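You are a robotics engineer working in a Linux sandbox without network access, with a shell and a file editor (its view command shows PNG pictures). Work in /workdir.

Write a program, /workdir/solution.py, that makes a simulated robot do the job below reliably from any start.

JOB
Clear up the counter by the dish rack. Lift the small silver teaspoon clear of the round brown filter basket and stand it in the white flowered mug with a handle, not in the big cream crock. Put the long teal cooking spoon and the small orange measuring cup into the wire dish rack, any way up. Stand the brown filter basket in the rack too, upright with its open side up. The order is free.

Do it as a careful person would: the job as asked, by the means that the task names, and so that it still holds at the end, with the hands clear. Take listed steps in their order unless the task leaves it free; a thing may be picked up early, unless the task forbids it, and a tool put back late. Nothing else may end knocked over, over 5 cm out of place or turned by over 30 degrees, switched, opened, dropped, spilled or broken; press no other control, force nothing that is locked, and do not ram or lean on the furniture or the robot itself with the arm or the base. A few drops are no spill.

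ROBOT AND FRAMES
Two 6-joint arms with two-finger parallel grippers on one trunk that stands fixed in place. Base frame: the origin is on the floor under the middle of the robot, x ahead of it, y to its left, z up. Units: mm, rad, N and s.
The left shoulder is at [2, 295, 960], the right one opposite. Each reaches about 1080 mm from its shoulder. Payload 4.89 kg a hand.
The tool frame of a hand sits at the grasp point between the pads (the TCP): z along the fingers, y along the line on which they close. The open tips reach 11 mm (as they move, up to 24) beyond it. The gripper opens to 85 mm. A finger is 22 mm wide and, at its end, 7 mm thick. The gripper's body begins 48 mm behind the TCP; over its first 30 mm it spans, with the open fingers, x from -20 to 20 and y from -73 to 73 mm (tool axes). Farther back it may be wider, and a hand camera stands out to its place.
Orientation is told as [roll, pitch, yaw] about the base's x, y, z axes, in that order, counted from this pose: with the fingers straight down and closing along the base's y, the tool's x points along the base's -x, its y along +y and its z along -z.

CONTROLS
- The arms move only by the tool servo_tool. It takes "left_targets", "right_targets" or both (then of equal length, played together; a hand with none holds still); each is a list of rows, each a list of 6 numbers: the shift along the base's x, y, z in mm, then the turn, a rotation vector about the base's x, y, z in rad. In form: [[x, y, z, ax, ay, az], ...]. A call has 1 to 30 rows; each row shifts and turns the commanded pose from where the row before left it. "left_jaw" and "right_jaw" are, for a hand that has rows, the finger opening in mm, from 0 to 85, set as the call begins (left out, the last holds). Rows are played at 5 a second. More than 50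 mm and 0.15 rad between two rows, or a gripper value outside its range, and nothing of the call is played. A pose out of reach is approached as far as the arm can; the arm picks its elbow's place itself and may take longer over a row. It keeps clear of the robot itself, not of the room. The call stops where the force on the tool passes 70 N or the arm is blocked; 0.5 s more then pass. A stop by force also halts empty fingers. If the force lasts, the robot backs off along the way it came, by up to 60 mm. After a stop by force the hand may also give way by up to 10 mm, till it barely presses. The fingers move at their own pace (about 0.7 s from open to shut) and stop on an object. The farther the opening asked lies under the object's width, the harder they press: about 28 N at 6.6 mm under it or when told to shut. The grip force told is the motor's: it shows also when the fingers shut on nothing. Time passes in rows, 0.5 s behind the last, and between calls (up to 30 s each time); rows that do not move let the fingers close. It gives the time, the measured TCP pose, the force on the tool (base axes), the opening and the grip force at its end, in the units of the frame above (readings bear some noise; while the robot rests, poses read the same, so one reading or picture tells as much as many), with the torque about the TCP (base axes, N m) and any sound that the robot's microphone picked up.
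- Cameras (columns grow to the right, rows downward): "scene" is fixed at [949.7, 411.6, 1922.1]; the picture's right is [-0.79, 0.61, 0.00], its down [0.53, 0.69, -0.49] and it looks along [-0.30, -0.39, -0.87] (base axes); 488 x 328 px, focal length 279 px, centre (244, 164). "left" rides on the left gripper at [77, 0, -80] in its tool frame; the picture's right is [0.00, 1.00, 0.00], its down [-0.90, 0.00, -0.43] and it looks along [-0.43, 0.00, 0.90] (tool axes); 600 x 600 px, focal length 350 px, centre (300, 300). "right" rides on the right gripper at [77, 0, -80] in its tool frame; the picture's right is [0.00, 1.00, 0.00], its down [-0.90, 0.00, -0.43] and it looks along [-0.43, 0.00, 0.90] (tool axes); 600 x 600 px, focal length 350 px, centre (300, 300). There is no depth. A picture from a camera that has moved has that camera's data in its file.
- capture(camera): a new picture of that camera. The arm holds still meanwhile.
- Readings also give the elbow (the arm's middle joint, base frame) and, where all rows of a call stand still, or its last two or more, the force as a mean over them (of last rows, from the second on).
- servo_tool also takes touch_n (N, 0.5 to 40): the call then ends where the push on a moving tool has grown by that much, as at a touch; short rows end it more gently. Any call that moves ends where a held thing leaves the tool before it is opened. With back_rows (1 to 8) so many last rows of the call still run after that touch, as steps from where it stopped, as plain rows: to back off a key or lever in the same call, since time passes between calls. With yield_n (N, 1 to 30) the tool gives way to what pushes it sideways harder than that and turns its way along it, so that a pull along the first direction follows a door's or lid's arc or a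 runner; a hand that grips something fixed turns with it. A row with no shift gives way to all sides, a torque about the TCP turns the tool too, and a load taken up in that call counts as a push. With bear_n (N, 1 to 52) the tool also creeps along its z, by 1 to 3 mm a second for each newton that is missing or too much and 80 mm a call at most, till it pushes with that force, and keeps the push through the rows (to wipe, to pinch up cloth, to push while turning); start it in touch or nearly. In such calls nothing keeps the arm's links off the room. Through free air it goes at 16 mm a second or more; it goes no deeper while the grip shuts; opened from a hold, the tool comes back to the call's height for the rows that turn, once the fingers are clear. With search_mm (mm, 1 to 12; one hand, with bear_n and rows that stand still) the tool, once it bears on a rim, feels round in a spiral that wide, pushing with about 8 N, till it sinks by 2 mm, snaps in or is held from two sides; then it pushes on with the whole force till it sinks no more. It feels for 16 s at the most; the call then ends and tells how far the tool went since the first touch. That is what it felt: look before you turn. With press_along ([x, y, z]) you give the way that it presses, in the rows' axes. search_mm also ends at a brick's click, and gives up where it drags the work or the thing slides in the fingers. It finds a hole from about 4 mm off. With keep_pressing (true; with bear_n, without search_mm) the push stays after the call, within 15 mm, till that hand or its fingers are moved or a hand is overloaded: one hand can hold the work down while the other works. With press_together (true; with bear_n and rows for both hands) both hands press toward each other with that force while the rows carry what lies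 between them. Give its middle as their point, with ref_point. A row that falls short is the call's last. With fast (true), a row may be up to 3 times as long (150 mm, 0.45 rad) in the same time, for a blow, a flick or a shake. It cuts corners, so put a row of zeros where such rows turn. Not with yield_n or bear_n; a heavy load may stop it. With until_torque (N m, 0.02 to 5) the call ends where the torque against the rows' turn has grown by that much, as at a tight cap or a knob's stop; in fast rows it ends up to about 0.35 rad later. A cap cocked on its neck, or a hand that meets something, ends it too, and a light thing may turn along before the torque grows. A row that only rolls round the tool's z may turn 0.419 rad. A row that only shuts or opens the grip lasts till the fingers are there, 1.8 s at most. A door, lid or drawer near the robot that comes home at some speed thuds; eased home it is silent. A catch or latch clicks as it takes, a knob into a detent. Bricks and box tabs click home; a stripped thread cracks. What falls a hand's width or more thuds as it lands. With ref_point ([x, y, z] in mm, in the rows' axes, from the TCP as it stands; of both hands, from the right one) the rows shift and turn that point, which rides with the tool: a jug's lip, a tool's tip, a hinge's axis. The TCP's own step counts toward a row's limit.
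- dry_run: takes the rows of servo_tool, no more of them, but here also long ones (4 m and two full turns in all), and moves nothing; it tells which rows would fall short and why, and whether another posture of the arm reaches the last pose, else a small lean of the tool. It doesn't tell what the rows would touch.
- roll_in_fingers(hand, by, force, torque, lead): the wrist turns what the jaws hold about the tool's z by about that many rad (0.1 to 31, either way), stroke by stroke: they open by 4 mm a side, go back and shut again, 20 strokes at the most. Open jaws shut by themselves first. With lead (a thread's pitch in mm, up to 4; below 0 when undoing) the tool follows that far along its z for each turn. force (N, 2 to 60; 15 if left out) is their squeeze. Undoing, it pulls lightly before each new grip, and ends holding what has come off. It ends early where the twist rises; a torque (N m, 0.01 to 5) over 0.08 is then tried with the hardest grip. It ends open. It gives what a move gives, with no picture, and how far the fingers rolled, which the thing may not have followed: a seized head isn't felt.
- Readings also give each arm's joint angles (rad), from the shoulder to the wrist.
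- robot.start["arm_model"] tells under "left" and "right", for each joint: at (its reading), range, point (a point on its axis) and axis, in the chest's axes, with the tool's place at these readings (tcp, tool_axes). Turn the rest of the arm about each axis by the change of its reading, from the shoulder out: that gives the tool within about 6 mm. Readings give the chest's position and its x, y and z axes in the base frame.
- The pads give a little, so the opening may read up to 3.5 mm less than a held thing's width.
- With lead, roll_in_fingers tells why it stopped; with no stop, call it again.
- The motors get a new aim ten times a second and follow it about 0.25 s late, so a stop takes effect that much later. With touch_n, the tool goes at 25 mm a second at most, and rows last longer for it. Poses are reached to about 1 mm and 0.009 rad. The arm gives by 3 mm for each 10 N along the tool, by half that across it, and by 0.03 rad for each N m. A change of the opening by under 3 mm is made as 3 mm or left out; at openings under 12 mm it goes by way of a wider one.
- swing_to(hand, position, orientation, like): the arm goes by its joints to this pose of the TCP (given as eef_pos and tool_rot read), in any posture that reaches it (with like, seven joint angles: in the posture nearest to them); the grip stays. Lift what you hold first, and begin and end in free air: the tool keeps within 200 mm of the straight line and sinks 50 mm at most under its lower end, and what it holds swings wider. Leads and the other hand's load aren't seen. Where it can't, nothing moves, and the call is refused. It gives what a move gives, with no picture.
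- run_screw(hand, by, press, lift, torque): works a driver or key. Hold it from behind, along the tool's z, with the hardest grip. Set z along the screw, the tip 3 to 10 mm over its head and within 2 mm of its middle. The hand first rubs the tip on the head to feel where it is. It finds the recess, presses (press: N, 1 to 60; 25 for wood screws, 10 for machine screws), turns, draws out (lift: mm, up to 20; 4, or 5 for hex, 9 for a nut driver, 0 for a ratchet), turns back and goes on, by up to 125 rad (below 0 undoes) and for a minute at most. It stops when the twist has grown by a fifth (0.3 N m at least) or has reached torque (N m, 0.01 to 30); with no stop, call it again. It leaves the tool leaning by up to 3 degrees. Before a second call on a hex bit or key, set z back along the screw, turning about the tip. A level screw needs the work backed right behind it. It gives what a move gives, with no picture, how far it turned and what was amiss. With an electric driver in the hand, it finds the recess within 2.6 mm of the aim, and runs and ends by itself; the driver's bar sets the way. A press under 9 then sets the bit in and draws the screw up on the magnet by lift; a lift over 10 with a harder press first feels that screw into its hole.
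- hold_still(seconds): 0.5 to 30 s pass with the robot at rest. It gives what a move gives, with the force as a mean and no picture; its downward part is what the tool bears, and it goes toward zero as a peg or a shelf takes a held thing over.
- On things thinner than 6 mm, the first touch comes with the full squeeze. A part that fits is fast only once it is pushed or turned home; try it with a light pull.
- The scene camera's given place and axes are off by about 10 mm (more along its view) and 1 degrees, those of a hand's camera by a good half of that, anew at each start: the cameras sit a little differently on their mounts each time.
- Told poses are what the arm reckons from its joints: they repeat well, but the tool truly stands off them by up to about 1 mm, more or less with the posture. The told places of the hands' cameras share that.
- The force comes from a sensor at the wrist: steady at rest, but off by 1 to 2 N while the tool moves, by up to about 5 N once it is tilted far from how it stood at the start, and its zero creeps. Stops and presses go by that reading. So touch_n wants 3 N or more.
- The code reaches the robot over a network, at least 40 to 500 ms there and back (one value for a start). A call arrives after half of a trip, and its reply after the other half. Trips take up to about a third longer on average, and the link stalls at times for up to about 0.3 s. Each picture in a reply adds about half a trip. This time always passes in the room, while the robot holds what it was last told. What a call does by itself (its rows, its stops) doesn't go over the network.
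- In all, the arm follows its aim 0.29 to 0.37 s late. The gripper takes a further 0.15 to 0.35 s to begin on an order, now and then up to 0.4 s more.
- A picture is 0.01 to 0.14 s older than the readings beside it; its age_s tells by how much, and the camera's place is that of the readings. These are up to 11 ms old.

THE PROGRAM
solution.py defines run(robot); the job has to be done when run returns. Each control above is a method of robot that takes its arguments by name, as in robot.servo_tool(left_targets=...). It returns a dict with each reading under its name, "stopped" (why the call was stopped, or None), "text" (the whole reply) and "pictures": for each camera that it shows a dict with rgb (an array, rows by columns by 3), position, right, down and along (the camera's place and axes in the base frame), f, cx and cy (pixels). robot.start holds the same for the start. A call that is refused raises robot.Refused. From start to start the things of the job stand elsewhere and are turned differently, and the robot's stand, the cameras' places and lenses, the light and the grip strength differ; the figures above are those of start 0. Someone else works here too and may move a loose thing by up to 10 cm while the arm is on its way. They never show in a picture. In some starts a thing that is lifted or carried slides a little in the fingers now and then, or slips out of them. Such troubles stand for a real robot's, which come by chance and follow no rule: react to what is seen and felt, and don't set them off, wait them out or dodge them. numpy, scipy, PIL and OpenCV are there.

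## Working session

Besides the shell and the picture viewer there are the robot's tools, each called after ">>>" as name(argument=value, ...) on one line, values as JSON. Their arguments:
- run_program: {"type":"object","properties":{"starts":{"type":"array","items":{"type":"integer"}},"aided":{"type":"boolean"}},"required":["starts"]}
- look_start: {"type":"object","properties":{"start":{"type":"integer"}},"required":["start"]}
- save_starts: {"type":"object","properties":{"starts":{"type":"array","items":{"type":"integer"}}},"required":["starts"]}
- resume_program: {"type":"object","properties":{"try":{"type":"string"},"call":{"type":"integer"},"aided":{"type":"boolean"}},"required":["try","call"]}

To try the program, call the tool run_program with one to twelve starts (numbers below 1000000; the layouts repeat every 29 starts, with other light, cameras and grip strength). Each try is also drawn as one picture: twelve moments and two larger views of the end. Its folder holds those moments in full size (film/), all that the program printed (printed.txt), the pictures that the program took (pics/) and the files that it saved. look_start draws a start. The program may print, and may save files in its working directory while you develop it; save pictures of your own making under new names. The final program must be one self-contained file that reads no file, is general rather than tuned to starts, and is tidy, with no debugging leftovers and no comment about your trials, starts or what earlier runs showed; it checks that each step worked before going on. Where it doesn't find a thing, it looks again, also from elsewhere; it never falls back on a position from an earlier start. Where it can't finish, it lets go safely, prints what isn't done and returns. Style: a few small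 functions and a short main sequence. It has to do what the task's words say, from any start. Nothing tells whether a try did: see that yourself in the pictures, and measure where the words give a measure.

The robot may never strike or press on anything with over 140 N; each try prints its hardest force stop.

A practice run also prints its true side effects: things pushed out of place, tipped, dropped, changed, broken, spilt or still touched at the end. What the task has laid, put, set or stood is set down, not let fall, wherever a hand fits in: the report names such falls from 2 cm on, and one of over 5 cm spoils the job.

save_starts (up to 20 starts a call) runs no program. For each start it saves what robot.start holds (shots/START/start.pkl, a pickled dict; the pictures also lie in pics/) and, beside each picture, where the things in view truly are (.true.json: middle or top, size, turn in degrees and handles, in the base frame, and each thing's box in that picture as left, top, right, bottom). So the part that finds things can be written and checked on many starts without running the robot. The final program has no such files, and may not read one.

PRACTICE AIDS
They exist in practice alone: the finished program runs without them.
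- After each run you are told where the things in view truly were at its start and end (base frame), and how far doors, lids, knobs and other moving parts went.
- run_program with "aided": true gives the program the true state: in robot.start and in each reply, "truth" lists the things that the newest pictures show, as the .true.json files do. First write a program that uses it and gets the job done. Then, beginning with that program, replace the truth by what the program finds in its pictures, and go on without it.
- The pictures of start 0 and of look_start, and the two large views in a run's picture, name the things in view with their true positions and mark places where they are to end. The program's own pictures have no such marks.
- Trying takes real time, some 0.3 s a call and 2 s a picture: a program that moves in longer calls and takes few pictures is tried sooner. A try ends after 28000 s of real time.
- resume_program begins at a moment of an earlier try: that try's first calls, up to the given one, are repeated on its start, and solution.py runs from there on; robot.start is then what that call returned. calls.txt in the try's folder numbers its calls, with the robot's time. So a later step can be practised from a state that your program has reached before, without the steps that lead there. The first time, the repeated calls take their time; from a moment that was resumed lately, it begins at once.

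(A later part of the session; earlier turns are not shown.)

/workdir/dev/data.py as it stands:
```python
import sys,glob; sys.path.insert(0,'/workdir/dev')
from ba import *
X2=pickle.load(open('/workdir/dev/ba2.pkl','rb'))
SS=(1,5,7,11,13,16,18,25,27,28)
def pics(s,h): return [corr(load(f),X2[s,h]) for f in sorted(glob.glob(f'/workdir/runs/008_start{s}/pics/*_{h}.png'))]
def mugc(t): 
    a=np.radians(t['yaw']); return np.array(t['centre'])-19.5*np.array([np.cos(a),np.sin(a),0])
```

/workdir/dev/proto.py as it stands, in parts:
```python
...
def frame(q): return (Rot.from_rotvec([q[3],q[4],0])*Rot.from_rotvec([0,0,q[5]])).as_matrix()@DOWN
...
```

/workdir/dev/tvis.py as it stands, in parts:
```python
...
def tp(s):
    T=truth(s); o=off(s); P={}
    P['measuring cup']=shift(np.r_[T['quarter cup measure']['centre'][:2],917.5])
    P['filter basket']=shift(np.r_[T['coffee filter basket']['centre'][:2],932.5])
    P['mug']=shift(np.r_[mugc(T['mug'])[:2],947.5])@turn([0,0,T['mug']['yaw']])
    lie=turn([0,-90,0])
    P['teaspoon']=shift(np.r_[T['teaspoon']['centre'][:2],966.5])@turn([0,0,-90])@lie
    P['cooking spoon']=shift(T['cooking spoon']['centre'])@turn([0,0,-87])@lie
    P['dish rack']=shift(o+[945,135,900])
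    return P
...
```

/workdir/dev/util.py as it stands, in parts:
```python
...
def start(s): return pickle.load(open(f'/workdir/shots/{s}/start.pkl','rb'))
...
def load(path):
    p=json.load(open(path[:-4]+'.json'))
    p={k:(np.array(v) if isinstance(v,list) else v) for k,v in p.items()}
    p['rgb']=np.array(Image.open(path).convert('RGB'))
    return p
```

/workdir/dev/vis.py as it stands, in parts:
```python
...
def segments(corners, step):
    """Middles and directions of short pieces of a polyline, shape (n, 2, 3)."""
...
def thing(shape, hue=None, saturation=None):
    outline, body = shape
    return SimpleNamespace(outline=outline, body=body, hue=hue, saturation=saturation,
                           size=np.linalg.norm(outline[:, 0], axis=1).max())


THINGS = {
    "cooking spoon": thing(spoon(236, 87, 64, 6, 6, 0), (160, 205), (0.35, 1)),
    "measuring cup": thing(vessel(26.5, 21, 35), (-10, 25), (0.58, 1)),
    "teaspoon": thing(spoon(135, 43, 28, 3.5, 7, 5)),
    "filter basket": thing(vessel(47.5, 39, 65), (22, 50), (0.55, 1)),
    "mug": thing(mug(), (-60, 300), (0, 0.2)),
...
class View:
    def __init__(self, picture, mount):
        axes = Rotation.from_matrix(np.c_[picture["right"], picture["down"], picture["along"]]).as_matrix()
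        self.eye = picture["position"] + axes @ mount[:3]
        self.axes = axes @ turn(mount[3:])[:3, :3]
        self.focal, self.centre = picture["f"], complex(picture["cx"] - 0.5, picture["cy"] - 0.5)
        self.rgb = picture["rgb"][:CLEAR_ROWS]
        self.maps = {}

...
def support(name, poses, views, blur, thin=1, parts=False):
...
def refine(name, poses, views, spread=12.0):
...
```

```bash
cd /workdir; cat > dev/main.py <<'E'
"""Clear the counter: teaspoon into the mug; cooking spoon, cup and filter basket into the dish rack.

The hand cameras are calibrated from a few views, and shape models are fitted to their pictures.
Grips and places are chosen for clearance and reach, and things are set down by touch.
Lengths are in mm and angles in degrees; poses are 4 x 4 matrices in the base frame.
"""
import itertools
from collections import namedtuple

import cv2
import numpy as np
from scipy.optimize import least_squares
from scipy.spatial import cKDTree
from scipy.spatial.transform import Rotation

SPOON, CUP, TEASPOON, BASKET, MUG, RACK = (
    "cooking spoon", "measuring cup", "teaspoon", "filter basket", "mug", "dish rack")
JOB = (SPOON, CUP, TEASPOON, BASKET)
TRIES = 5

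COUNTER, RACK_FLOOR, MUG_FLOOR = 900.0, 912.0, 909.0
FREE_HEIGHT = 1050.0                    # above the rack's rail and all that stands on the counter
CAMERA = np.array([77.0, 0.0, -80.0])   # in the tool frame
CLEAR_ROWS = 345                        # the fingers hide the picture below this row
IMPOSSIBLE = 100.0                      # strain of a pose that collides or is out of reach
X, Y, UP = np.eye(3)

# Boxes to keep clear of (lowest and highest corner), from the middle of the rack's foot.
BOXES = np.array([
    [[-204, -148, 0], [-197, 148, 121]], [[-204, -148, 0], [204, -141, 121]],       # rack walls
    [[-204, 141, 0], [204, 148, 121]], [[-204, -148, 0], [204, -124, 24]],
    [[-204, 124, 0], [204, 148, 24]], [[98, -125, 0], [260, 125, 230]],             # pan
    [[-295, -182, 0], [-287, 182, 16]], [[-295, -182, 0], [235, -174, 16]],         # drain tray's rim
    [[-67, -1200, 251], [400, -236, 900]], [[-100, -1200, 400], [0, -236, 500]],    # cupboard, knobs
    [[-45, -236, 410], [400, -160, 700]], [[15, -650, 0], [400, -260, 50]],         # shelf, baking tray
    [[-325, -1200, 0], [400, -668, 155]],                                           # crock's corner
], float)

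# Where the cameras survey the rack and the counter from, and what they aim at, in the same frame.
SURVEY = {"left": ([[-290, 110, 380], [-280, -90, 390], [-170, 30, 400]], [-120, -10, 20]),
          "right": ([[-340, -290, 350], [-290, -450, 410], [-320, -600, 350]], [-160, -430, 30])}

rng = np.random.default_rng(0)


class Trouble(Exception):
    """A step did not work."""


# ---------------------------------------------------------------- geometry

def unit(v):
    return v / np.maximum(np.linalg.norm(v, axis=-1, keepdims=True), 1e-9)


def shift(offset):
    offset = np.asarray(offset, float)
    pose = np.tile(np.eye(4), offset.shape[:-1] + (1, 1))
    pose[..., :3, 3] = offset
    return pose


def turn(axis, degrees):
    vector = np.radians(degrees)[..., None] * axis
    pose = shift(0 * vector)
    pose[..., :3, :3] = Rotation.from_rotvec(vector.reshape(-1, 3)).as_matrix().reshape(pose[..., :3, :3].shape)
    return pose


def carry(pose, points):
    return points @ np.swapaxes(pose[..., :3, :3], -1, -2) + pose[..., None, :3, 3]


def thing_pose(state):
    """Pose of a thing from its x, y, z, heading, tilt and spin about its own axis."""
    return shift(state[..., :3]) @ turn(UP, state[..., 3]) @ turn(Y, state[..., 4]) @ turn(UP, state[..., 5])


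def tool_pose(state):
    """Pose of a tool from its x, y, z, lean about x and y, and yaw; all zero points straight down."""
    return shift(state[..., :3]) @ turn(state[..., 3:] * [1, 1, 0], 1.0) @ turn(UP, state[..., 5]) @ turn(Y, 180.0)


def tool_state(pose):
    axis = unit(np.cross(-UP, pose[..., :3, 2]))
    lean = np.degrees(np.arccos(np.clip(-pose[..., 2, 2], -1, 1)))
    level = turn(axis, -lean) @ pose
    yaw = np.degrees(np.arctan2(-level[..., 0, 1], level[..., 1, 1]))
    return np.concatenate([pose[..., :3, 3], axis[..., :2] * lean[..., None], yaw[..., None]], -1)


def path(poses, step):
    """Tool poses along straight legs; the wrist never turns the way round that meets its stop."""
    states = tool_state(np.array(poses))
    legs = [np.linspace(a, b, 2 + int(max(np.linalg.norm((b - a)[:3]) / step, np.linalg.norm((b - a)[3:]) / 7)))[1:]
            for a, b in zip(states, states[1:])]
    return tool_pose(np.vstack([states[:1], *legs]))


def aim(eye, target):
    """Tool pose that has the camera at eye and the target in the clear part of its picture."""
    way = unit(target - eye)
    lean = turn(unit(np.cross(-UP, way)), np.degrees(np.arccos(-way[2])))
    return shift(eye) @ lean @ turn(Y, 180.0) @ shift(-CAMERA)


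def climb(score, states, steps, spread, finest, brood=40):
    """Improve several states side by side by ever smaller random steps; gives the best and its score."""
    while spread > finest:
        shape = (len(states), brood, len(steps))
        tries = states[:, None] + spread * steps * rng.normal(size=shape) * rng.random(shape) ** 2
        tries[:, 0] = states
        scores = score(tries.reshape(-1, len(steps))).reshape(shape[:2])
        keep = np.argsort(-scores.max(axis=1))[:max(2, int(0.85 * len(states)))]
        states, spread = tries[keep, scores.argmax(axis=1)[keep]], 0.88 * spread
    return states[0], scores.max()


def best_few(score, states, count):
    scores = np.concatenate([score(part) for part in np.array_split(states, 1 + len(states) // 5000)])
    return states[np.argsort(-scores)[:count]]


# ---------------------------------------------------------------- models (z is a thing's axis)

def dashes(corners, step):
    """Middles and directions of short pieces of a polyline."""
    far = np.r_[0, np.cumsum(np.linalg.norm(np.diff(corners, axis=0), axis=1))]
    at = np.linspace(0, far[-1], 2 + int(far[-1] / step))
    dots = np.stack([np.interp(at, far, c) for c in np.transpose(corners)], 1)
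    return np.stack([(dots[1:] + dots[:-1]) / 2, unit(np.diff(dots, axis=0))], 1)


def oval(centre, a, b, step):
    angle = np.linspace(0, 2 * np.pi, 60)
    return dashes(centre + np.outer(np.cos(angle), a) + np.outer(np.sin(angle), b), step)


def vessel(top, foot, height):
    """Outline and skin of a round, open thing."""
    def ring(part, step):
        radius = foot + (top - foot) * part
        return oval((part - 0.5) * height * UP, radius * X, radius * Y, step)
    wall = [ring(part, 4) for part in np.linspace(0, 1, int(height / 4))]
    return np.vstack([ring(1, top / 7), ring(0, foot / 3)]), np.vstack(wall)[:, 0]


def spoon(length, bowl, breadth, neck, end, rise):
    top, throat = length / 2, bowl - length / 2
    handle = dashes([[0, neck, throat], [0, end, top], [0, -end, top], [0, -neck, throat]], length / 40)
    outline = np.vstack([handle, oval([rise, 0, throat - bowl / 2], breadth / 2 * Y, bowl / 2 * UP, length / 30)])
    return outline, np.vstack([outline[:, 0] * [1, across, 1] for across in (0.9, 0.4)])


def mug():
    outline, skin = vessel(38.5, 36, 95)
    handle = np.array([[38, 0, 32], [66, 0, 32], [74, 0, 15], [72, 0, -10], [58, 0, -26], [38, 0, -28]])
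    sides = np.vstack([dashes(handle + 6 * side * Y, 7) for side in (-1, 1)])
    return np.vstack([outline, sides]), np.vstack([skin, sides[:, 0]])


def rack():
    side = np.array([[200, 145, 0], [-175, 145, 0], [-193, 138, 0], [-200, 120, 0]])
    rail = np.vstack([side, side[::-1] * [1, -1, 1]])
    outline = np.vstack([dashes(rail + 118 * UP, 12), dashes(rail + 68 * UP, 18)])
    return outline, outline[:, 0]


# colour: ranges of hue and saturation; rests: tilts at which it lies still; steps: of a fit, in its state
Model = namedtuple("Model", "outline skin colour rests steps")
MODELS = {
    SPOON: Model(*spoon(236, 87, 64, 6, 6, 4), (160, 205, 0.35, 1), [90], [1, 1, 1, 0.6, 0.6, 3]),
    CUP: Model(*vessel(26, 23, 35), (-10, 25, 0.58, 1), [0, 85, 180], [1, 1, 1, 6, 3, 0]),
    TEASPOON: Model(*spoon(135, 43, 28, 3.5, 7, 5), None, [90], [1, 1, 1, 1, 1, 6]),
    BASKET: Model(*vessel(46.5, 41, 65), (22, 50, 0.55, 1), [0, 85, 180], [1, 1, 1, 4, 2, 0]),
    MUG: Model(*mug(), (-60, 300, 0, 0.22), [0], [1, 1, 0, 4, 0, 0]),
    RACK: Model(*rack(), None, [0], [1, 1, 0, 0.3, 0, 0]),
}

# The pads close across the thing's axis, radius off it and height along it, depth beyond the TCP.
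Grip = namedtuple("Grip", "radius height depth jaw widths")
GRIPS = {
    SPOON: Grip(0, -10, 16, 21, (6, 17)),
    CUP: Grip(0, 0, 13, 76, (40, 58)),
    TEASPOON: Grip(0, 63, 14, 26, (0.6, 17)),
    BASKET: Grip(45.5, 32.5, 0, 30, (1, 14)),
}
SPOTS = {SPOON: [-40, 80], CUP: [-30, -10], BASKET: [-120, -60]}  # in the rack, leaving room for each other


# ---------------------------------------------------------------- seeing

class View:
    """A hand camera's picture, corrected for the error of the camera's mount."""

    def __init__(self, picture, mount):
        axes = Rotation.from_matrix(np.c_[picture["right"], picture["down"], picture["along"]])
        self.eye = picture["position"] + axes.apply(mount[:3])
        self.axes = (axes * Rotation.from_rotvec(mount[3:], degrees=True)).as_matrix()
        self.focal, self.centre = picture["f"], complex(picture["cx"] - 0.5, picture["cy"] - 0.5)
        self.rgb = picture["rgb"][:CLEAR_ROWS]
        self.layers = {}

    def pixels(self, points):
        """Where points show, as column + 1j * row."""
        p = (points - np.float32(self.eye)) @ np.float32(self.axes)
        return self.centre + self.focal * (p[..., 0] + 1j * p[..., 1]) / np.maximum(p[..., 2], 1)

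    def rays(self, pixels):
        p = (pixels - self.centre) / self.focal
        return unit(np.c_[p.real, p.imag, np.ones(len(p))] @ self.axes.T)

    def sample(self, colour, blur, pixels):
        """The map of a colour (None: of edges) at these pixels; the last channel is 1 inside the picture."""
        if (colour, blur) not in self.layers:
            image = cv2.GaussianBlur(np.float32(self.rgb) / 255, (0, 0), 0.8)
            layer = np.dstack([colour_map(image, colour) if colour else edge_map(image), np.ones(image.shape[:2])])
            self.layers[colour, blur] = cv2.GaussianBlur(np.float32(layer), (0, 0), blur)
        return cv2.remap(self.layers[colour, blur], np.float32(pixels.real), np.float32(pixels.imag), cv2.INTER_LINEAR)


def edge_map(image):
    """Strength and doubled direction of the edges."""
    slope = cv2.Sobel(image, -1, 1, 0, scale=1 / 8) + 1j * cv2.Sobel(image, -1, 0, 1, scale=1 / 8)
    square = (slope ** 2).mean(axis=2)
    square /= np.abs(square) + 0.02 ** 2
    return np.dstack([square.real, square.imag])


def colour_map(image, colour):
    hue, saturation, value = cv2.split(cv2.cvtColor(image, cv2.COLOR_RGB2HSV))
    inside = ((hue - colour[0]) % 360 <= colour[1] - colour[0]) & (saturation >= colour[2]) & (saturation <= colour[3])
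    return np.where(value < 0.15, 0.3, inside)


def match(name, poses, views, blur=1.0, count=200):
    """How well the pictures show the thing's outline and colour at each pose, from 0 to 1."""
    model, poses = MODELS[name], np.float32(poses)
    outline, skin = (np.float32(p[np.linspace(0, len(p) - 1, min(len(p), count)).astype(int)]) for p in model[:2])
    points, ahead, body = (carry(poses, p) for p in (outline[:, 0], outline.sum(axis=1), skin))
    edges = colours = 0
    for view in views:
        at = view.pixels(points)
        way = np.exp(2j * np.angle(view.pixels(ahead) - at))
        edge = view.sample(None, blur, at)
        edges += np.stack([-edge[..., 0] * way.real - edge[..., 1] * way.imag, edge[..., 2]]).mean(axis=2)
        if model.colour:
            colours += view.sample(model.colour, blur, view.pixels(body)).mean(axis=1).T
    parts = [edges, colours] if model.colour else [edges]
    return np.prod([np.maximum(total, 0) / np.maximum(seen, min(2, 0.5 * len(views)))
                    for total, seen in parts], axis=0) ** (1 / len(parts))


def fit(name, states, views):
    """The state near one of those given that the pictures show best, and its match."""
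    def score(blur, count):
        return lambda tries: match(name, thing_pose(tries), views, blur, count)
    steps = np.array(MODELS[name].steps)
    state, _ = climb(score(3.0, 40), best_few(score(4.0, 24), states, 40), steps, 25, 2)
    return climb(score(1.0, 200), np.tile(state, (4, 1)), steps, 5, 0.4)


def resting(name, places, floors):
    """States of the thing above these places, mostly at rest on one of the floors, turned at random."""
    count, model = len(places), MODELS[name]
    tilt = np.where(rng.random(count) < 0.3 * bool(model.steps[4]), rng.uniform(0, 180, count),
                    rng.choice(model.rests, count))
    under = np.c_[np.sin(np.radians(tilt)), 0 * tilt, -np.cos(np.radians(tilt))] @ model.skin[::9].T
    height = rng.choice(floors, count) + (under.max(axis=1) if name != RACK else 0)
    return np.c_[places, height, rng.uniform(-180, 180, count), tilt, rng.choice([0, 180], count)]


def feature_pairs(pictures):
    """Pixels of the same features in every two pictures."""
    sift = cv2.SIFT_create(contrastThreshold=0.02, enable_precise_upscale=True)
    features = [sift.detectAndCompute(p["rgb"][:CLEAR_ROWS], None) for p in pictures]
    pairs = []
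    for (i, (keys, looks)), (j, (other_keys, other_looks)) in itertools.combinations(enumerate(features), 2):
        if min(len(keys), len(other_keys)) > 10:
            same = [a for a, b in cv2.BFMatcher().knnMatch(looks, other_looks, k=2) if a.distance < 0.7 * b.distance]
            pairs.append((i, j, np.array([complex(*keys[m.queryIdx].pt) for m in same]),
                          np.array([complex(*other_keys[m.trainIdx].pt) for m in same])))
    return [pair for pair in pairs if len(pair[2]) > 10]


def fit_mount(pictures):
    """The shift and turn of a camera that make its rays to common features meet, and how many meet."""
    def misses(mount):
        views, out = [View(p, mount) for p in pictures], [mount * usual ** -1 / 10]
        for i, j, first, second in pairs:
            line, a, b = unit(views[j].eye - views[i].eye), views[i].rays(first), views[j].rays(second)
            across = np.linalg.norm(np.c_[np.cross(line, a), np.cross(line, b)], axis=1)
            out.append(views[i].focal * (np.cross(a, b) @ line) / across)
        return np.concatenate(out)
    pairs, usual, mount = feature_pairs(pictures), np.repeat([6, 0.5], 3), np.zeros(6)
    for pixels in (4, 1, 0.4):
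        mount = least_squares(misses, mount, loss="cauchy", f_scale=pixels, x_scale=usual).x
    return mount, np.sum(np.abs(misses(mount)) < 0.5)
E
cat > /tmp/t.py <<'E'
import sys,time,glob; sys.path.insert(0,'/workdir/dev')
import data, tvis, util
from main import *
np.set_printoptions(precision=1,suppress=True,linewidth=200)
for s in data.SS:
    V={}
    for h in ('left','right'):
        P=[util.load(f) for f in sorted(glob.glob(f'/workdir/runs/008_start{s}/pics/*_{h}.png'))]
        t=time.time(); m,n=fit_mount(P[:6]); x=data.X2[s,h]
        print(s,h,m[:3]-x[:3],np.round(m[3:]-np.degrees(x[3:]),2).tolist(),n,round(time.time()-t,1),end=' | ')
        V[h]=[View(p,m) for p in P]
    print()
    T=tvis.tp(s); o=T[RACK][:3,3]
    for n in MODELS:
        vs=V['left'][4:8]+V['right'][6:9]
        t=time.time(); N=30000 if n==TEASPOON else 10000
        pl=o[:2]+rng.uniform([-330,-680],[100,180],(N,2))
        if n==RACK: pl=rng.uniform([800,0],[1100,280],(N,2)); vs=V['left'][:6]
        if n==TEASPOON: pl[:N//3]=T[BASKET][:2,3]+rng.normal(0,15,(N//3,2))
        st=resting(n,pl,[900] if n in (MUG,RACK) else [900,904,912,962])
        if n==RACK: st[:,3]=rng.normal(0,5,N); st[:,5]=0
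        q,sc=fit(n,st,vs)
        print('   ',n,q[:3]-T[n][:3,3],q[3:],round(float(sc),2),round(time.time()-t,1))
E
python3 /tmp/t.py
```

```text
1 left [-1.1 -3.   0. ] [-0.16, 0.01, 0.05] 641 1.0 | 1 right [ 0.5 -3.1 -1.7] [-0.12, -0.02, -0.01] 1793 1.1 | 
    cooking spoon [-0.8 -1.6  5.2] [ 93.3  89.6 185.2] 0.77 1.3
    measuring cup [-1.9 -3.5  4. ] [222.2  -1.3 180. ] 0.67 0.9
    teaspoon [-202.1  246.   -48.2] [-94.5  84.9 289.1] 0.82 0.8
    filter basket [-0.8 -2.5  2.5] [ 3.7 -0.9  0. ] 0.47 0.9
    mug [ 0.5 -1.4  0. ] [48.6  0.   0. ] 0.69 0.9
    dish rack [-119.9   -1.8    0. ] [-0.4  0.   0. ] 0.39 0.7
5 left [-0.1  0.3  0.8] [-0.02, 0.01, -0.0] 1789 1.4 | 5 right [-1.2 -2.   0. ] [-0.1, 0.03, 0.04] 1119 0.9 | 
    cooking spoon [ 1.7 -0.2 -1.5] [ 92.9  90.6 184.3] 0.78 1.1
    measuring cup [ 1.  -2.6  0.6] [ 81.5  -0.7 180. ] 0.72 0.8
    teaspoon [-202.3  203.6  -51.3] [-89.2  97.1 -63.9] 0.8 0.8
    filter basket [ 1.9 -2.2 -0.3] [145.9   0.6   0. ] 0.48 0.9
    mug [-0.1 -2.5  0. ] [-25.6   0.  180. ] 0.67 0.9
    dish rack [-149.7    4.1    0. ] [-0.2  0.   0. ] 0.34 0.6
7 left [-0.1  0.2  0. ] [0.02, 0.0, 0.0] 1992 1.5 | 7 right [-0.3  0.3 -0.3] [0.0, 0.01, 0.01] 2247 1.1 | 
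    cooking spoon [0.7 2.6 1.8] [ 93.6  89.7 187.4] 0.73 1.1
    measuring cup [1.9 1.6 0.6] [ 70.5  -1.7 180. ] 0.7 0.8
    teaspoon [-202.6  212.7  -49.5] [-89.9  95.7 -63.2] 0.8 0.8
    filter basket [1.7 1.9 1.8] [143.4  -0.5   0. ] 0.53 0.9
    mug [ 1.9 -0.9  0. ] [-10.3   0.  180. ] 0.68 0.9
    dish rack [2.4 2.1 0. ] [-0.2  0.   0. ] 0.36 0.6
11 left [ 0.2  0.6 -0.3] [0.04, -0.02, 0.01] 920 0.9 | 11 right [-0.3  0.1  0.2] [0.01, 0.03, -0.01] 2088 1.3 | 
    cooking spoon [1.7 0.1 2.9] [ 93.6  90.1 184.9] 0.74 1.1
    measuring cup [0.  0.9 8.6] [ 11.1 167.7   0. ] 0.63 0.8
    teaspoon [-201.6  273.6  -47.9] [-89.3  94.7 301.6] 0.81 0.8
    filter basket [2.1 0.9 1.4] [-28.5  -0.7 180. ] 0.52 0.9
    mug [-0.1 -0.3  0. ] [ 21.9   0.  180. ] 0.66 0.9
    dish rack [-162.    -1.6    0. ] [0.5 0.  0. ] 0.34 0.6
13 left [ 1.  -0.2 -0.7] [-0.0, -0.04, -0.02] 1080 1.0 | 13 right [1.4 0.9 0.1] [0.04, -0.04, -0.03] 1344 1.0 | 
    cooking spoon [-0.1  1.4  1.6] [ 93.3  90.2 186.7] 0.78 1.1
    measuring cup [0.1 0.4 1.9] [229.4   1.1   0. ] 0.73 0.9
    teaspoon [-202.6  285.4  -51. ] [-90.6  93.7 -64.2] 0.78 0.8
    filter basket [-0.   0.7  2.2] [-181.7    0.4  180. ] 0.53 0.9
    mug [-0.1  2.6  0. ] [110.5   0.    0. ] 0.64 0.9
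    dish rack [-148.9    1.8    0. ] [-1.  0.  0.] 0.37 0.6
16 left [ 0.7 -1.1 -0.7] [-0.05, -0.03, -0.01] 865 1.0 | 16 right [ 0.5 -0.4  0. ] [-0.04, -0.02, -0.01] 1123 0.8 | 
    cooking spoon [-1.1 -1.8  0.6] [ 93.4  90.3 186.8] 0.77 1.1
    measuring cup [ 0.6 -2.8  1.8] [ 12.7   0.8 180. ] 0.77 0.9
    teaspoon [-202.7  311.7  -54.1] [-92.1  91.6 -71.1] 0.8 0.8
    filter basket [ 0.7 -2.6  0.9] [-216.7    0.5    0. ] 0.52 0.9
    mug [ 1.3 -4.5  0. ] [ 60.7   0.  180. ] 0.61 1.0
    dish rack [-1.1 -1.5  0. ] [-0.2  0.   0. ] 0.45 0.7
18 left [ 0.2  0.8 -0.4] [0.05, -0.01, 0.0] 1387 1.1 | 18 right [-0.8  1.3 -0.2] [0.05, 0.02, 0.03] 1656 1.0 | 
    cooking spoon [ 0.8 -0.2  0.4] [ 93.   90.9 187.3] 0.76 1.2
    measuring cup [ 0.6 -0.9  1.6] [-129.2   -1.5  180. ] 0.69 0.8
    teaspoon [-202.2  219.3  -57.7] [-91.7  78.7 112.2] 0.83 0.8
    filter basket [ 0.9 -1.1  2. ] [-33.    0.1 180. ] 0.5 0.9
    mug [ 2.4 -1.4  0. ] [104.   0. 180.] 0.65 0.9
    dish rack [0.5 0.6 0. ] [0.1 0.  0. ] 0.5 0.7
25 left [ 0.1  0.5 -0.4] [0.03, -0.01, 0.0] 1524 1.1 | 25 right [-0.5  1.4  0.8] [0.06, 0.01, 0.01] 1703 1.0 | 
    cooking spoon [ 0.  -1.6 -0.5] [ 93.5  90.2 186.5] 0.72 1.2
    measuring cup [ 2.9 -2.6 -0. ] [-64.9   1.2 180. ] 0.7 0.9
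    teaspoon [-203.5  213.2  -57.8] [-86.8  92.8 476.3] 0.76 0.8
    filter basket [ 1.1 -3.   0.1] [171.1   2.4   0. ] 0.48 0.9
    mug [ 3.3 -1.7  0. ] [68.3  0.   0. ] 0.62 1.0
    dish rack [-149.4    2.1    0. ] [0.1 0.  0. ] 0.31 0.7
27 left [-1.4  0.9  0.9] [0.02, 0.05, 0.02] 960 1.1 | 27 right [ 0.6  0.2 -0.3] [-0.0, -0.02, -0.01] 1254 1.0 | 
    cooking spoon [ 0.6 -3.  -1.3] [ 93.   90.3 185.4] 0.79 1.2
    measuring cup [ 0.7 -2.   1.5] [ 24.1  -0.9 180. ] 0.68 0.9
    teaspoon [-205.3  226.5  -53.5] [-88.3  85.3 108.7] 0.81 0.8
    filter basket [ 0.9 -2.9  0.4] [-150.9    2.4  180. ] 0.5 0.9
    mug [ 4.6 -1.9  0. ] [106.8   0.  180. ] 0.62 1.0
    dish rack [-0.6 -4.8  0. ] [0.1 0.  0. ] 0.52 0.7
28 left [-0.2  1.6  0.5] [0.08, 0.01, -0.01] 888 0.9 | 28 right [ 0.8  2.6 -0.1] [0.07, -0.03, -0.03] 1350 1.0 | 
    cooking spoon [-0.7  1.3 -1.5] [ 92.9  91.4 184.9] 0.74 1.1
    measuring cup [ 1.5 -0.6  0.6] [-26.7   2.2 180. ] 0.66 0.9
    teaspoon [-205.8  198.4  -45.2] [-87.  106.1 -70.2] 0.76 0.8
    filter basket [ 0.6 -1.6 -0.8] [-18.   -1.2   0. ] 0.49 0.9
    mug [ 1.7 -1.4  0. ] [-169.3    0.     0. ] 0.73 0.9
    dish rack [-1.6 -1.6  0. ] [-0.1  0.   0. ] 0.53 0.7
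```

```bash
cd /workdir; python3 - <<'E'
import re
s=open('dev/main.py').read()
s=s.replace('''    """Improve several states side by side by ever smaller random steps; gives the best and its score."""''','''    """Improve states side by side by ever smaller random steps; gives the better ones, the best first."""''')
s=s.replace("[:max(2, int(0.85 * len(states)))]","[:max(6, int(0.9 * len(states)))]")
s=s.replace("    return states[0], scores.max()\n","    return states\n")
s=s.replace('''    state, _ = climb(score(3.0, 40), best_few(score(4.0, 24), states, 40), steps, 25, 2)
    return climb(score(1.0, 200), np.tile(state, (4, 1)), steps, 5, 0.4)''','''    states = climb(score(3.0, 40), best_few(score(4.0, 24), states, 60), steps, 25, 3)
    state = climb(score(1.0, 120), states, steps, 8, 0.5)[0]
    return state, match(name, thing_pose(state[None]), views)[0]''')
s=s.replace('''    return outline, np.vstack([outline[:, 0] * [1, across, 1] for across in (0.9, 0.4)])''','''    ends = outline[np.abs(outline[:, 1, 1]) > 0.7]  # count fourfold: they tell a spoon from a long edge
    return np.vstack([outline, ends, ends, ends]), np.vstack([outline[:, 0] * [1, part, 1] for part in (0.9, 0.4)])''')
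s=s.replace('''    outline = np.vstack([dashes(rail + 118 * UP, 12), dashes(rail + 68 * UP, 18)])''','''    wires = [dashes([[x, -110, 18], [x, 110, 18]], 45) for x in range(-167, 60, 30)]
    wires += [dashes([[60, y, 15], [-197, y, 15], [-200, y, 115]], 30) for y in (-100, 0, 100)]
    outline = np.vstack([dashes(rail + 118 * UP, 14), dashes(rail + 68 * UP, 20), *wires])''')
s=s.replace("[1, 1, 1, 1, 1, 6]","[1, 1, 1, 1, 1, 2]").replace("[1, 1, 1, 0.6, 0.6, 3]","[1, 1, 1, 0.6, 0.6, 2]")
s=s.replace('''    features = [sift.detectAndCompute(p["rgb"][:CLEAR_ROWS], None) for p in pictures]''','''    free = np.zeros(pictures[0]["rgb"].shape[:2], np.uint8)
    free[:CLEAR_ROWS] = free[:520, 215:390] = 1  # the room also shows between the open fingers
    features = [sift.detectAndCompute(p["rgb"], free) for p in pictures]''')
open('dev/main.py','w').write(s)
t=open('/tmp/t.py').read()
t=t.replace("print('   ',n,q[:3]-T[n][:3,3],q[3:],round(float(sc),2),round(time.time()-t,1))","Q=thing_pose(q); R.setdefault(n,[]).append(np.r_[q[:3]-T[n][:3,3],np.degrees(np.arccos(Q[:3,2]@T[n][:3,2])),np.degrees(np.arccos(Q[:3,0]@T[n][:3,0])),100*sc,time.time()-t])")
t=t.replace("for s in data.SS:","R={}\nfor s in data.SS:")+"for n,v in R.items(): print(n); print(np.array(v).T)\n"
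open('/tmp/t.py','w').write(t)
E
python3 /tmp/t.py
```

```text
1 left [-0.9  0.2  1.2] [-0.01, 0.03, 0.03] 639 1.7 | 1 right [ 0.7 -1.5 -1. ] [-0.05, -0.03, -0.02] 1831 1.6 | 
5 left [-0.2  0.7  0.9] [0.0, 0.02, 0.0] 1799 3.2 | 5 right [-1.3 -1.7  0. ] [-0.08, 0.03, 0.04] 1148 2.6 | 
7 left [-0.1 -0.  -0.1] [0.0, 0.0, -0.0] 2009 3.5 | 7 right [-0.3  0.1 -0.4] [-0.01, 0.01, 0.01] 2272 2.9 | 
11 left [-0.7 -0.9 -0.3] [-0.02, 0.01, 0.03] 967 1.7 | 11 right [-0.2 -0.3 -0. ] [-0.01, 0.02, -0.01] 2137 1.6 | 
13 left [ 0.6 -0.4 -0.7] [-0.01, -0.03, -0.01] 1096 1.7 | 13 right [1.1 1.2 0.4] [0.05, -0.03, -0.03] 1361 1.3 | 
16 left [ 0.6 -0.9 -0.5] [-0.05, -0.03, -0.01] 880 1.2 | 16 right [0.3 0.3 0.4] [-0.01, -0.01, -0.0] 1150 1.1 | 
18 left [ 0.1 -0.4 -0.8] [-0.0, -0.01, 0.0] 1407 1.7 | 18 right [-0.7  0.9 -0.3] [0.03, 0.01, 0.02] 1682 1.5 | 
25 left [ 0.1 -0.3 -0.7] [-0.01, -0.01, 0.01] 1538 1.4 | 25 right [-0.4  0.9  0.6] [0.04, 0.01, 0.01] 1748 1.3 | 
27 left [-1.4  0.6  0.7] [0.01, 0.05, 0.02] 970 1.7 | 27 right [-0.3 -0.5 -0.2] [-0.03, 0.01, 0.01] 1302 1.9 | 
28 left [0.1 1.9 0.4] [0.1, 0.0, -0.02] 891 1.7 | 28 right [ 0.5  1.2 -0.6] [0.01, -0.03, -0.01] 1390 2.4 | 
cooking spoon
[[ 1.6  1.8  0.2  0.7 -0.4 -1.2 -0.5 -0.6  0.  -1.6]
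 [-2.  -0.6  2.5 -0.2  1.  -1.8  0.  -1.5 -2.   1.1]
 [ 5.3 -0.6  2.5  2.8  2.4  1.5  1.3 -0.7 -0.   1.2]
 [ 0.2  0.4  0.7  0.7  0.5  0.6  0.4  0.6  0.9  0.5]
 [ 6.2  4.6  7.4  5.4  7.1  6.8  7.5  7.4  5.7  3.3]
 [73.7 76.4 72.  72.8 75.7 75.7 74.5 71.3 77.3 74.2]
 [ 2.3  2.1  2.7  2.1  2.3  2.2  2.4  2.1  2.4  2.2]]
measuring cup
[[ -1.    1.3   1.5   0.1   0.3   1.   -0.1   2.2   0.2   0.1]
 [ -3.4  -1.6   1.5   0.3   0.3  -2.5  -0.9  -2.6  -2.2  -0.8]
 [  4.3   8.6   0.6   2.7   1.7   1.5   1.4   0.2   1.    0.8]
 [  2.1 165.    1.4   2.2   1.5   2.3   1.6   0.8   2.2   2.7]
 [  3.7  20.7  89.5 172.5 155.3  62.4 106.7  50.7  68.4  14.9]
 [ 64.5  70.3  70.2  66.4  72.8  76.4  69.1  69.6  68.5  67.6]
 [  1.6   1.7   1.9   1.7   1.7   1.7   1.7   1.6   1.9   1.7]]
teaspoon
[[-203.3 -227.5 -250.5 -214.9 -216.6 -247.6   69.   -50.    45.4 -221.3]
 [ 237.5  213.6  471.8  249.   243.9   18.1  443.4  295.2  438.3  -72.9]
 [ -49.1   -6.4   27.1  -35.5  -33.6  -12.5  -15.8  -17.1   14.1  -11. ]
 [   3.6   77.6   83.9  173.8    5.    90.5   64.4  122.7   65.9   91.3]
 [  70.   117.7  115.1   57.4   63.2   88.8  115.6  127.   114.    84.4]
 [  74.9   62.3   60.2   73.8   70.2   65.7   60.8   57.3   65.9   63.5]
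 [   1.6    1.6    1.8    1.7    1.6    1.6    1.6    1.7    1.9    1.8]]
filter basket
[[  0.4   2.5   1.5   1.   -0.1   1.3   0.5   1.9   1.4   1.4]
 [ -2.9  -2.    1.8   0.5   0.4  -2.9  -0.5  -2.6  -3.3  -0.8]
 [  2.4  -0.6   1.8   1.7   2.2  -0.1   1.6  -0.7  -0.2  -1.1]
 [  0.7   0.1   0.6   0.6   0.2   3.4   0.4   3.3   3.1   2.2]
 [121.6  57.4 135.3  12.1   9.8   3.6  60.6 160.1 158.6  35.6]
 [ 45.3  47.5  52.6  52.6  53.   51.3  50.4  48.9  50.   49.6]
 [  2.2   1.7   1.8   1.7   1.6   1.6   1.6   1.8   1.8   1.7]]
mug
[[  2.2   0.1   1.8  -0.5  -0.7   1.8   2.2   2.7   4.1   0.1]
 [ -1.1  -2.4  -0.8  -0.5   2.   -4.6  -0.6  -1.9  -2.3  -1.9]
 [  0.    0.    0.    0.    0.    0.    0.    0.    0.    0. ]
 [  0.    0.    0.    nan   0.    0.    0.    0.    0.    nan]
 [  2.5   1.5   1.3   2.5 179.1  93.3  45.4   0.2  50.4   1.8]
 [ 68.9  66.8  67.6  66.   56.1  61.1  64.7  61.8  62.1  73.1]
 [  2.4   1.9   2.    1.9   1.9   1.9   1.8   2.2   1.8   2. ]]
dish rack
[[   5.2   -1.8   -2.2 -121.5    1.4   -2.2    0.8   -5.1   -0.5   -1. ]
 [  -2.3   -2.9    1.6    1.2   -0.3   -3.2   -1.2   -2.    -2.3    1.5]
 [   0.     0.     0.     0.     0.     0.     0.     0.     0.     0. ]
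 [   0.     0.     0.     0.     0.     0.     0.     0.     0.     0. ]
 [   0.1    0.5    0.1    2.3    0.4    0.7    0.1    0.3    0.1    0.2]
 [  43.9   30.8   33.4   20.9   31.2   38.2   44.3   29.4   44.7   45.2]
 [   1.9    1.3    1.3    1.3    1.3    1.3    1.3    1.8    1.3    1.3]]/tmp/t.py:24: RuntimeWarning: invalid value encountered in arccos
  Q=thing_pose(q); R.setdefault(n,[]).append(np.r_[q[:3]-T[n][:3,3],np.degrees(np.arccos(Q[:3,2]@T[n][:3,2])),np.degrees(np.arccos(Q[:3,0]@T[n][:3,0])),100*sc,time.time()-t])
```

```bash
cd /workdir; cat > /tmp/o.py <<'E'
import sys; sys.path.insert(0,'/workdir/dev')
from tvis import *
np.set_printoptions(precision=0,suppress=True,linewidth=200)
D=[]
for s in SS:
    l=[V(p) for p in pics(s,'left')]; P=tp(s)
    Q,_=refine('cooking spoon',np.array([P['cooking spoon']]*6),l[4:],4); dl=Q[:3,3]-P['cooking spoon'][:3,3]; dl[2]=0; dl[0]-=.5
    D.append((l[2:],P,dl))
def sc(shape):
    n='dish rack'; THINGS[n].outline=shape
    return 100*np.mean([np.ravel(support(n,(shift(dl)@P[n])[None],l,1.0,parts=True)[0]) for l,P,dl in D])
print('cross wires dx -8..8')
for z in range(8,26,3): print(z,np.array([sc(np.vstack([segments([[x+dx,-100,z],[x+dx,100,z]],20) for x in range(-167,60,30)])) for dx in range(-8,9,2)]))
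print('long wires dy -6..6')
for z in range(5,23,3): print(z,np.array([sc(np.vstack([segments([[-180,y*d,z],[50,y*d,z]],20) for y in (-1,0,1)])) for d in range(94,107,2)]))
print('front verticals')
for x in range(-206,-190,2): print(x,np.array([sc(np.vstack([segments([[x,y*d,25],[x,y*d,110]],10) for y in (-1,0,1)])) for d in range(94,107,2)]))
print('tray front')
for z in range(8,26,3): print(z,np.array([sc(segments([[x,-130,z],[x,130,z]],20)) for x in range(-300,-280,2)]))
for sg in (1,-1):
  print('tray side')
  for z in range(8,26,3): print(z,np.array([sc(segments([[-240,sg*y,z],[-100,sg*y,z]],20)) for y in range(170,190,2)]))
E
python3 /tmp/o.py
```

```text
cross wires dx -8..8
8 [16. 19. 28. 39. 47. 50. 47. 38. 27.]
11 [19. 28. 41. 49. 51. 46. 36. 24. 17.]
14 [30. 42. 50. 51. 45. 32. 22. 16. 13.]
17 [42. 50. 51. 42. 29. 20. 16. 13. 11.]
20 [49. 48. 39. 27. 19. 17. 14. 12. 11.]
23 [44. 35. 25. 19. 17. 15. 12. 11. 12.]
long wires dy -6..6
5 [ 6. 16. 25. 25. 27. 20.  8.]
8 [ 6. 17. 24. 25. 26. 15.  4.]
11 [ 8. 17. 23. 25. 22. 11.  2.]
14 [ 9. 17. 21. 22. 16.  7. -0.]
17 [10. 15. 18. 18. 10.  3. -2.]
20 [11. 13. 16. 13.  6.  2. -2.]
front verticals
-206 [4. 5. 4. 4. 4. 4. 5.]
-204 [ 8. 10.  9.  9.  6.  6.  6.]
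-202 [15. 18. 20. 21. 15. 11. 10.]
-200 [17. 23. 29. 31. 25. 16. 12.]
-198 [12. 22. 33. 35. 31. 22. 14.]
-196 [ 9. 18. 32. 37. 34. 26. 20.]
-194 [ 6. 13. 24. 30. 30. 25. 20.]
-192 [ 1.  6. 15. 20. 22. 21. 18.]
tray front
8 [60. 53. 41. 28. 34. 59. 81. 82. 69. 49.]
11 [58. 45. 36. 30. 43. 76. 83. 79. 59. 38.]
14 [51. 39. 35. 36. 60. 85. 80. 74. 45. 30.]
17 [44. 38. 37. 48. 75. 83. 77. 61. 33. 26.]
20 [40. 41. 43. 62. 80. 79. 70. 44. 27. 24.]
23 [39. 47. 55. 70. 79. 73. 56. 33. 24. 24.]
tray side
8 [20. 18. 13. 11. 11. 19. 37. 55. 65. 60.]
11 [21. 18. 13.  9. 10. 21. 48. 64. 72. 60.]
14 [20. 17. 12.  8. 11. 28. 58. 70. 75. 55.]
17 [20. 16. 12. 10. 16. 39. 63. 74. 71. 50.]
20 [19. 15. 12. 13. 25. 46. 65. 73. 64. 42.]
23 [18. 15. 14. 21. 33. 51. 63. 68. 54. 33.]
tray side
8 [-1. -4. -3. -4. -7. -9. -7.  2. 24. 48.]
11 [-3. -3. -3. -5. -8. -7.  2. 23. 49. 54.]
14 [-3. -2. -4. -6. -5.  3. 24. 50. 56. 37.]
17 [-1. -2. -4. -2.  7. 26. 51. 56. 35. 19.]
20 [ 0. -2.  1. 11. 29. 49. 55. 34. 18. 13.]
23 [ 0.  3. 15. 30. 44. 51. 36. 18. 13.  9.]
```

```bash
cd /workdir; python3 - <<'E'
import sys; sys.path.insert(0,'dev')
from util import *
m=start(0)['arm_model']
for h in ('left','right'):
    print({k:(v if k!='joints' else [(j['range'],np.round(j['point']).tolist()) for j in v]) for k,v in m[h].items()})
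E
grep -h "grip\|left the" runs/007_start{1,2,10}/log.txt | cut -c1-190 | head -40
```

```text
{'at': [0.4311, -0.16947, 0.0, 1.38666, 1.21527, 1.57097, 0.42778], 'range': [[-2.96706, 2.96706], [-1.65806, 1.95477], [0.0, 0.0], [0.03491, 2.86234], [-1.15192, 4.76475], [-2.96706, 2.96706], [-3.05433, 3.05433]], 'point': [[60.0, 420.0, 0.0], [2.3, 294.6, 0.0], [2.3, 294.6, 0.0], [-8.1, 443.6, 418.9], [326.0, 289.9, 554.7], [272.9, 174.5, 554.7], [363.6, 132.8, 454.5]], 'axis': [[0.0, 0.0, -1.0], [0.4179, 0.9085, 0.0], [0.0, 0.0, 0.0], [0.4179, 0.9085, 0.0], [-0.4179, -0.9085, 0.0], [0.9085, -0.4179, -0.0018], [0.0016, -0.0009, 1.0]], 'slides': [False, False, False, False, False, False, False], 'tcp': [363.4, 133.0, 312.5], 'tool_axes': [[-1.0, 0.0034, 0.0016], [0.0034, 1.0, 0.0009], [-0.0016, 0.0009, -1.0]]}
{'at': [0.38258, -0.1871, 0.0, 1.30132, 1.11387, 1.56975, 0.38275], 'range': [[-2.96706, 2.96706], [-1.65806, 1.95477], [0.0, 0.0], [0.03491, 2.86234], [-1.15192, 4.76475], [-2.96706, 2.96706], [-3.05433, 3.05433]], 'point': [[60.0, -420.0, 0.0], [8.5, -292.0, 0.0], [8.5, -292.0, 0.0], [-16.0, -443.0, 417.6], [310.4, -311.7, 590.4], [263.0, -193.9, 590.4], [355.7, -156.4, 490.4]], 'axis': [[0.0, 0.0, 1.0], [-0.3733, 0.9277, 0.0], [0.0, 0.0, 0.0], [-0.3733, 0.9277, 0.0], [0.3733, -0.9277, 0.0], [-0.9277, -0.3733, 0.0002], [-0.0006, 0.0009, -1.0]], 'slides': [False, False, False, False, False, False, False], 'tcp': [355.7, -156.3, 348.4], 'tool_axes': [[-1.0, 0.0002, 0.0006], [0.0002, 1.0, 0.0009], [-0.0006, 0.0009, -1.0]]}
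grip 0 9.0 [639.3, 95.6, 933.9] [0.311, -0.302, -1.611] F [0.8, 1.0, 0.9] w 12.1 26.3  []
grip 26 19.4 [849.3, 209.6, 941.7] [0.309, -0.3, -0.092] F [0.7, 0.7, 1.2] w 25.5 0.1  []
grip 0 31.0 [674.0, -138.2, 936.0] [0.0, -0.442, 0.007] F [0.6, -0.2, 3.9] w 52.8 26.2  []
grip 70 40.6 [827.4, 130.5, 952.3] [0.002, -0.693, 0.518] F [-0.5, 0.0, 0.2] w 70.4 0.0  []
grip 0 50.1 [805.8, -75.1, 977.1] [-0.393, 0.197, 1.49] F [0.6, -0.8, 0.9] w 14.1 25.8  []
grip 35 62.4 [711.2, -393.8, 1038.6] [-0.002, -1.225, 0.005] F [0.1, 0.8, 1.4] w 35.2 0.0  []
grip 0 71.9 [810.8, -95.1, 967.7] [-0.007, -0.483, 0.007] F [0.6, -0.8, 2.8] w 6.8 25.7  []
grip 30 80.9 [766.1, 120.3, 985.2] [-0.007, -0.492, 0.0] F [0.3, -0.7, 0.6] w 29.9 0.0  []
grip 0 10.3 [689.1, 146.3, 933.9] [0.309, -0.304, -1.615] F [1.2, 0.0, -1.1] w 12.0 31.4  []
grip 26 22.1 [899.1, 259.5, 942.2] [0.309, -0.3, -0.09] F [-1.5, 1.4, -0.2] w 25.6 0.0  []
grip 0 36.0 [720.8, -119.1, 936.3] [0.0, -0.436, 0.006] F [0.1, 0.6, 0.3] w 53.6 30.8  []
grip 70 46.5 [878.0, 179.6, 957.0] [0.0, -0.7, 0.526] F [-0.8, 2.2, 0.9] w 70.0 0.1  []
grip 0 57.6 [855.5, -25.7, 978.1] [-0.391, 0.195, 1.489] F [1.0, -0.3, 0.3] w 14.0 30.9  []
move 59.5 [787.7, -25.6, 1094.3] [-0.393, 0.194, 1.489] F [1.6, 0.0, -0.4] w 0.0 23.6 stopped in row 5 (right hand): the held thing left the tool; the commanded pose is now the measured one 
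grip 35 71.8 [761.7, -296.4, 1033.5] [-0.01, -1.223, 0.016] F [1.2, 2.1, 0.7] w 34.8 0.1  []
grip 0 82.3 [860.1, -44.5, 968.8] [-0.009, -0.49, 0.009] F [0.8, 0.5, 1.5] w 6.4 30.8  []
grip 30 102.2 [816.4, 168.5, 987.0] [0.003, -0.494, 0.002] F [0.4, 0.7, -0.1] w 30.0 0.0  []
grip 0 9.6 [689.5, 95.7, 934.1] [0.309, -0.3, -1.611] F [0.3, 0.6, 0.9] w 12.0 41.9  []
move 12.8 [714.0, 113.5, 1063.9] [0.253, -0.283, -1.379] F [0.3, 0.7, 0.7] w 0.0 33.3 stopped in row 3 (left hand): the held thing left the tool; the commanded pose is now the measured one [
grip 26 18.8 [740.1, 126.8, 1045.1] [0.225, -0.256, -1.173] F [-0.4, 1.1, 0.3] w 26.0 0.1  []
grip 0 31.5 [663.5, -283.7, 935.9] [0.001, -0.441, -0.003] F [0.2, 0.7, -0.3] w 52.4 41.9  []
grip 70 40.2 [878.8, 129.9, 1004.5] [0.087, -0.688, 0.456] F [3.2, -0.8, 0.9] w 69.6 0.0  []
grip 0 50.4 [854.8, -75.9, 977.4] [-0.393, 0.192, 1.491] F [0.2, 0.3, 0.9] w 14.0 42.2  []
move 51.9 [789.6, -76.1, 1092.8] [-0.396, 0.19, 1.493] F [0.6, 0.1, -0.2] w 0.0 33.1 stopped in row 5 (right hand): the held thing left the tool; the commanded pose is now the measured one [
grip 35 62.9 [747.6, -451.8, 1032.7] [0.007, -1.217, -0.002] F [0.8, -0.4, -0.3] w 34.8 0.0  []
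grip 0 73.1 [859.8, -95.2, 968.0] [-0.012, -0.495, 0.007] F [0.8, -1.2, 2.5] w 6.8 41.2  []
grip 30 84.0 [816.8, 119.6, 982.8] [-0.003, -0.485, 0.002] F [0.4, 0.7, 0.4] w 30.0 0.0  []
```

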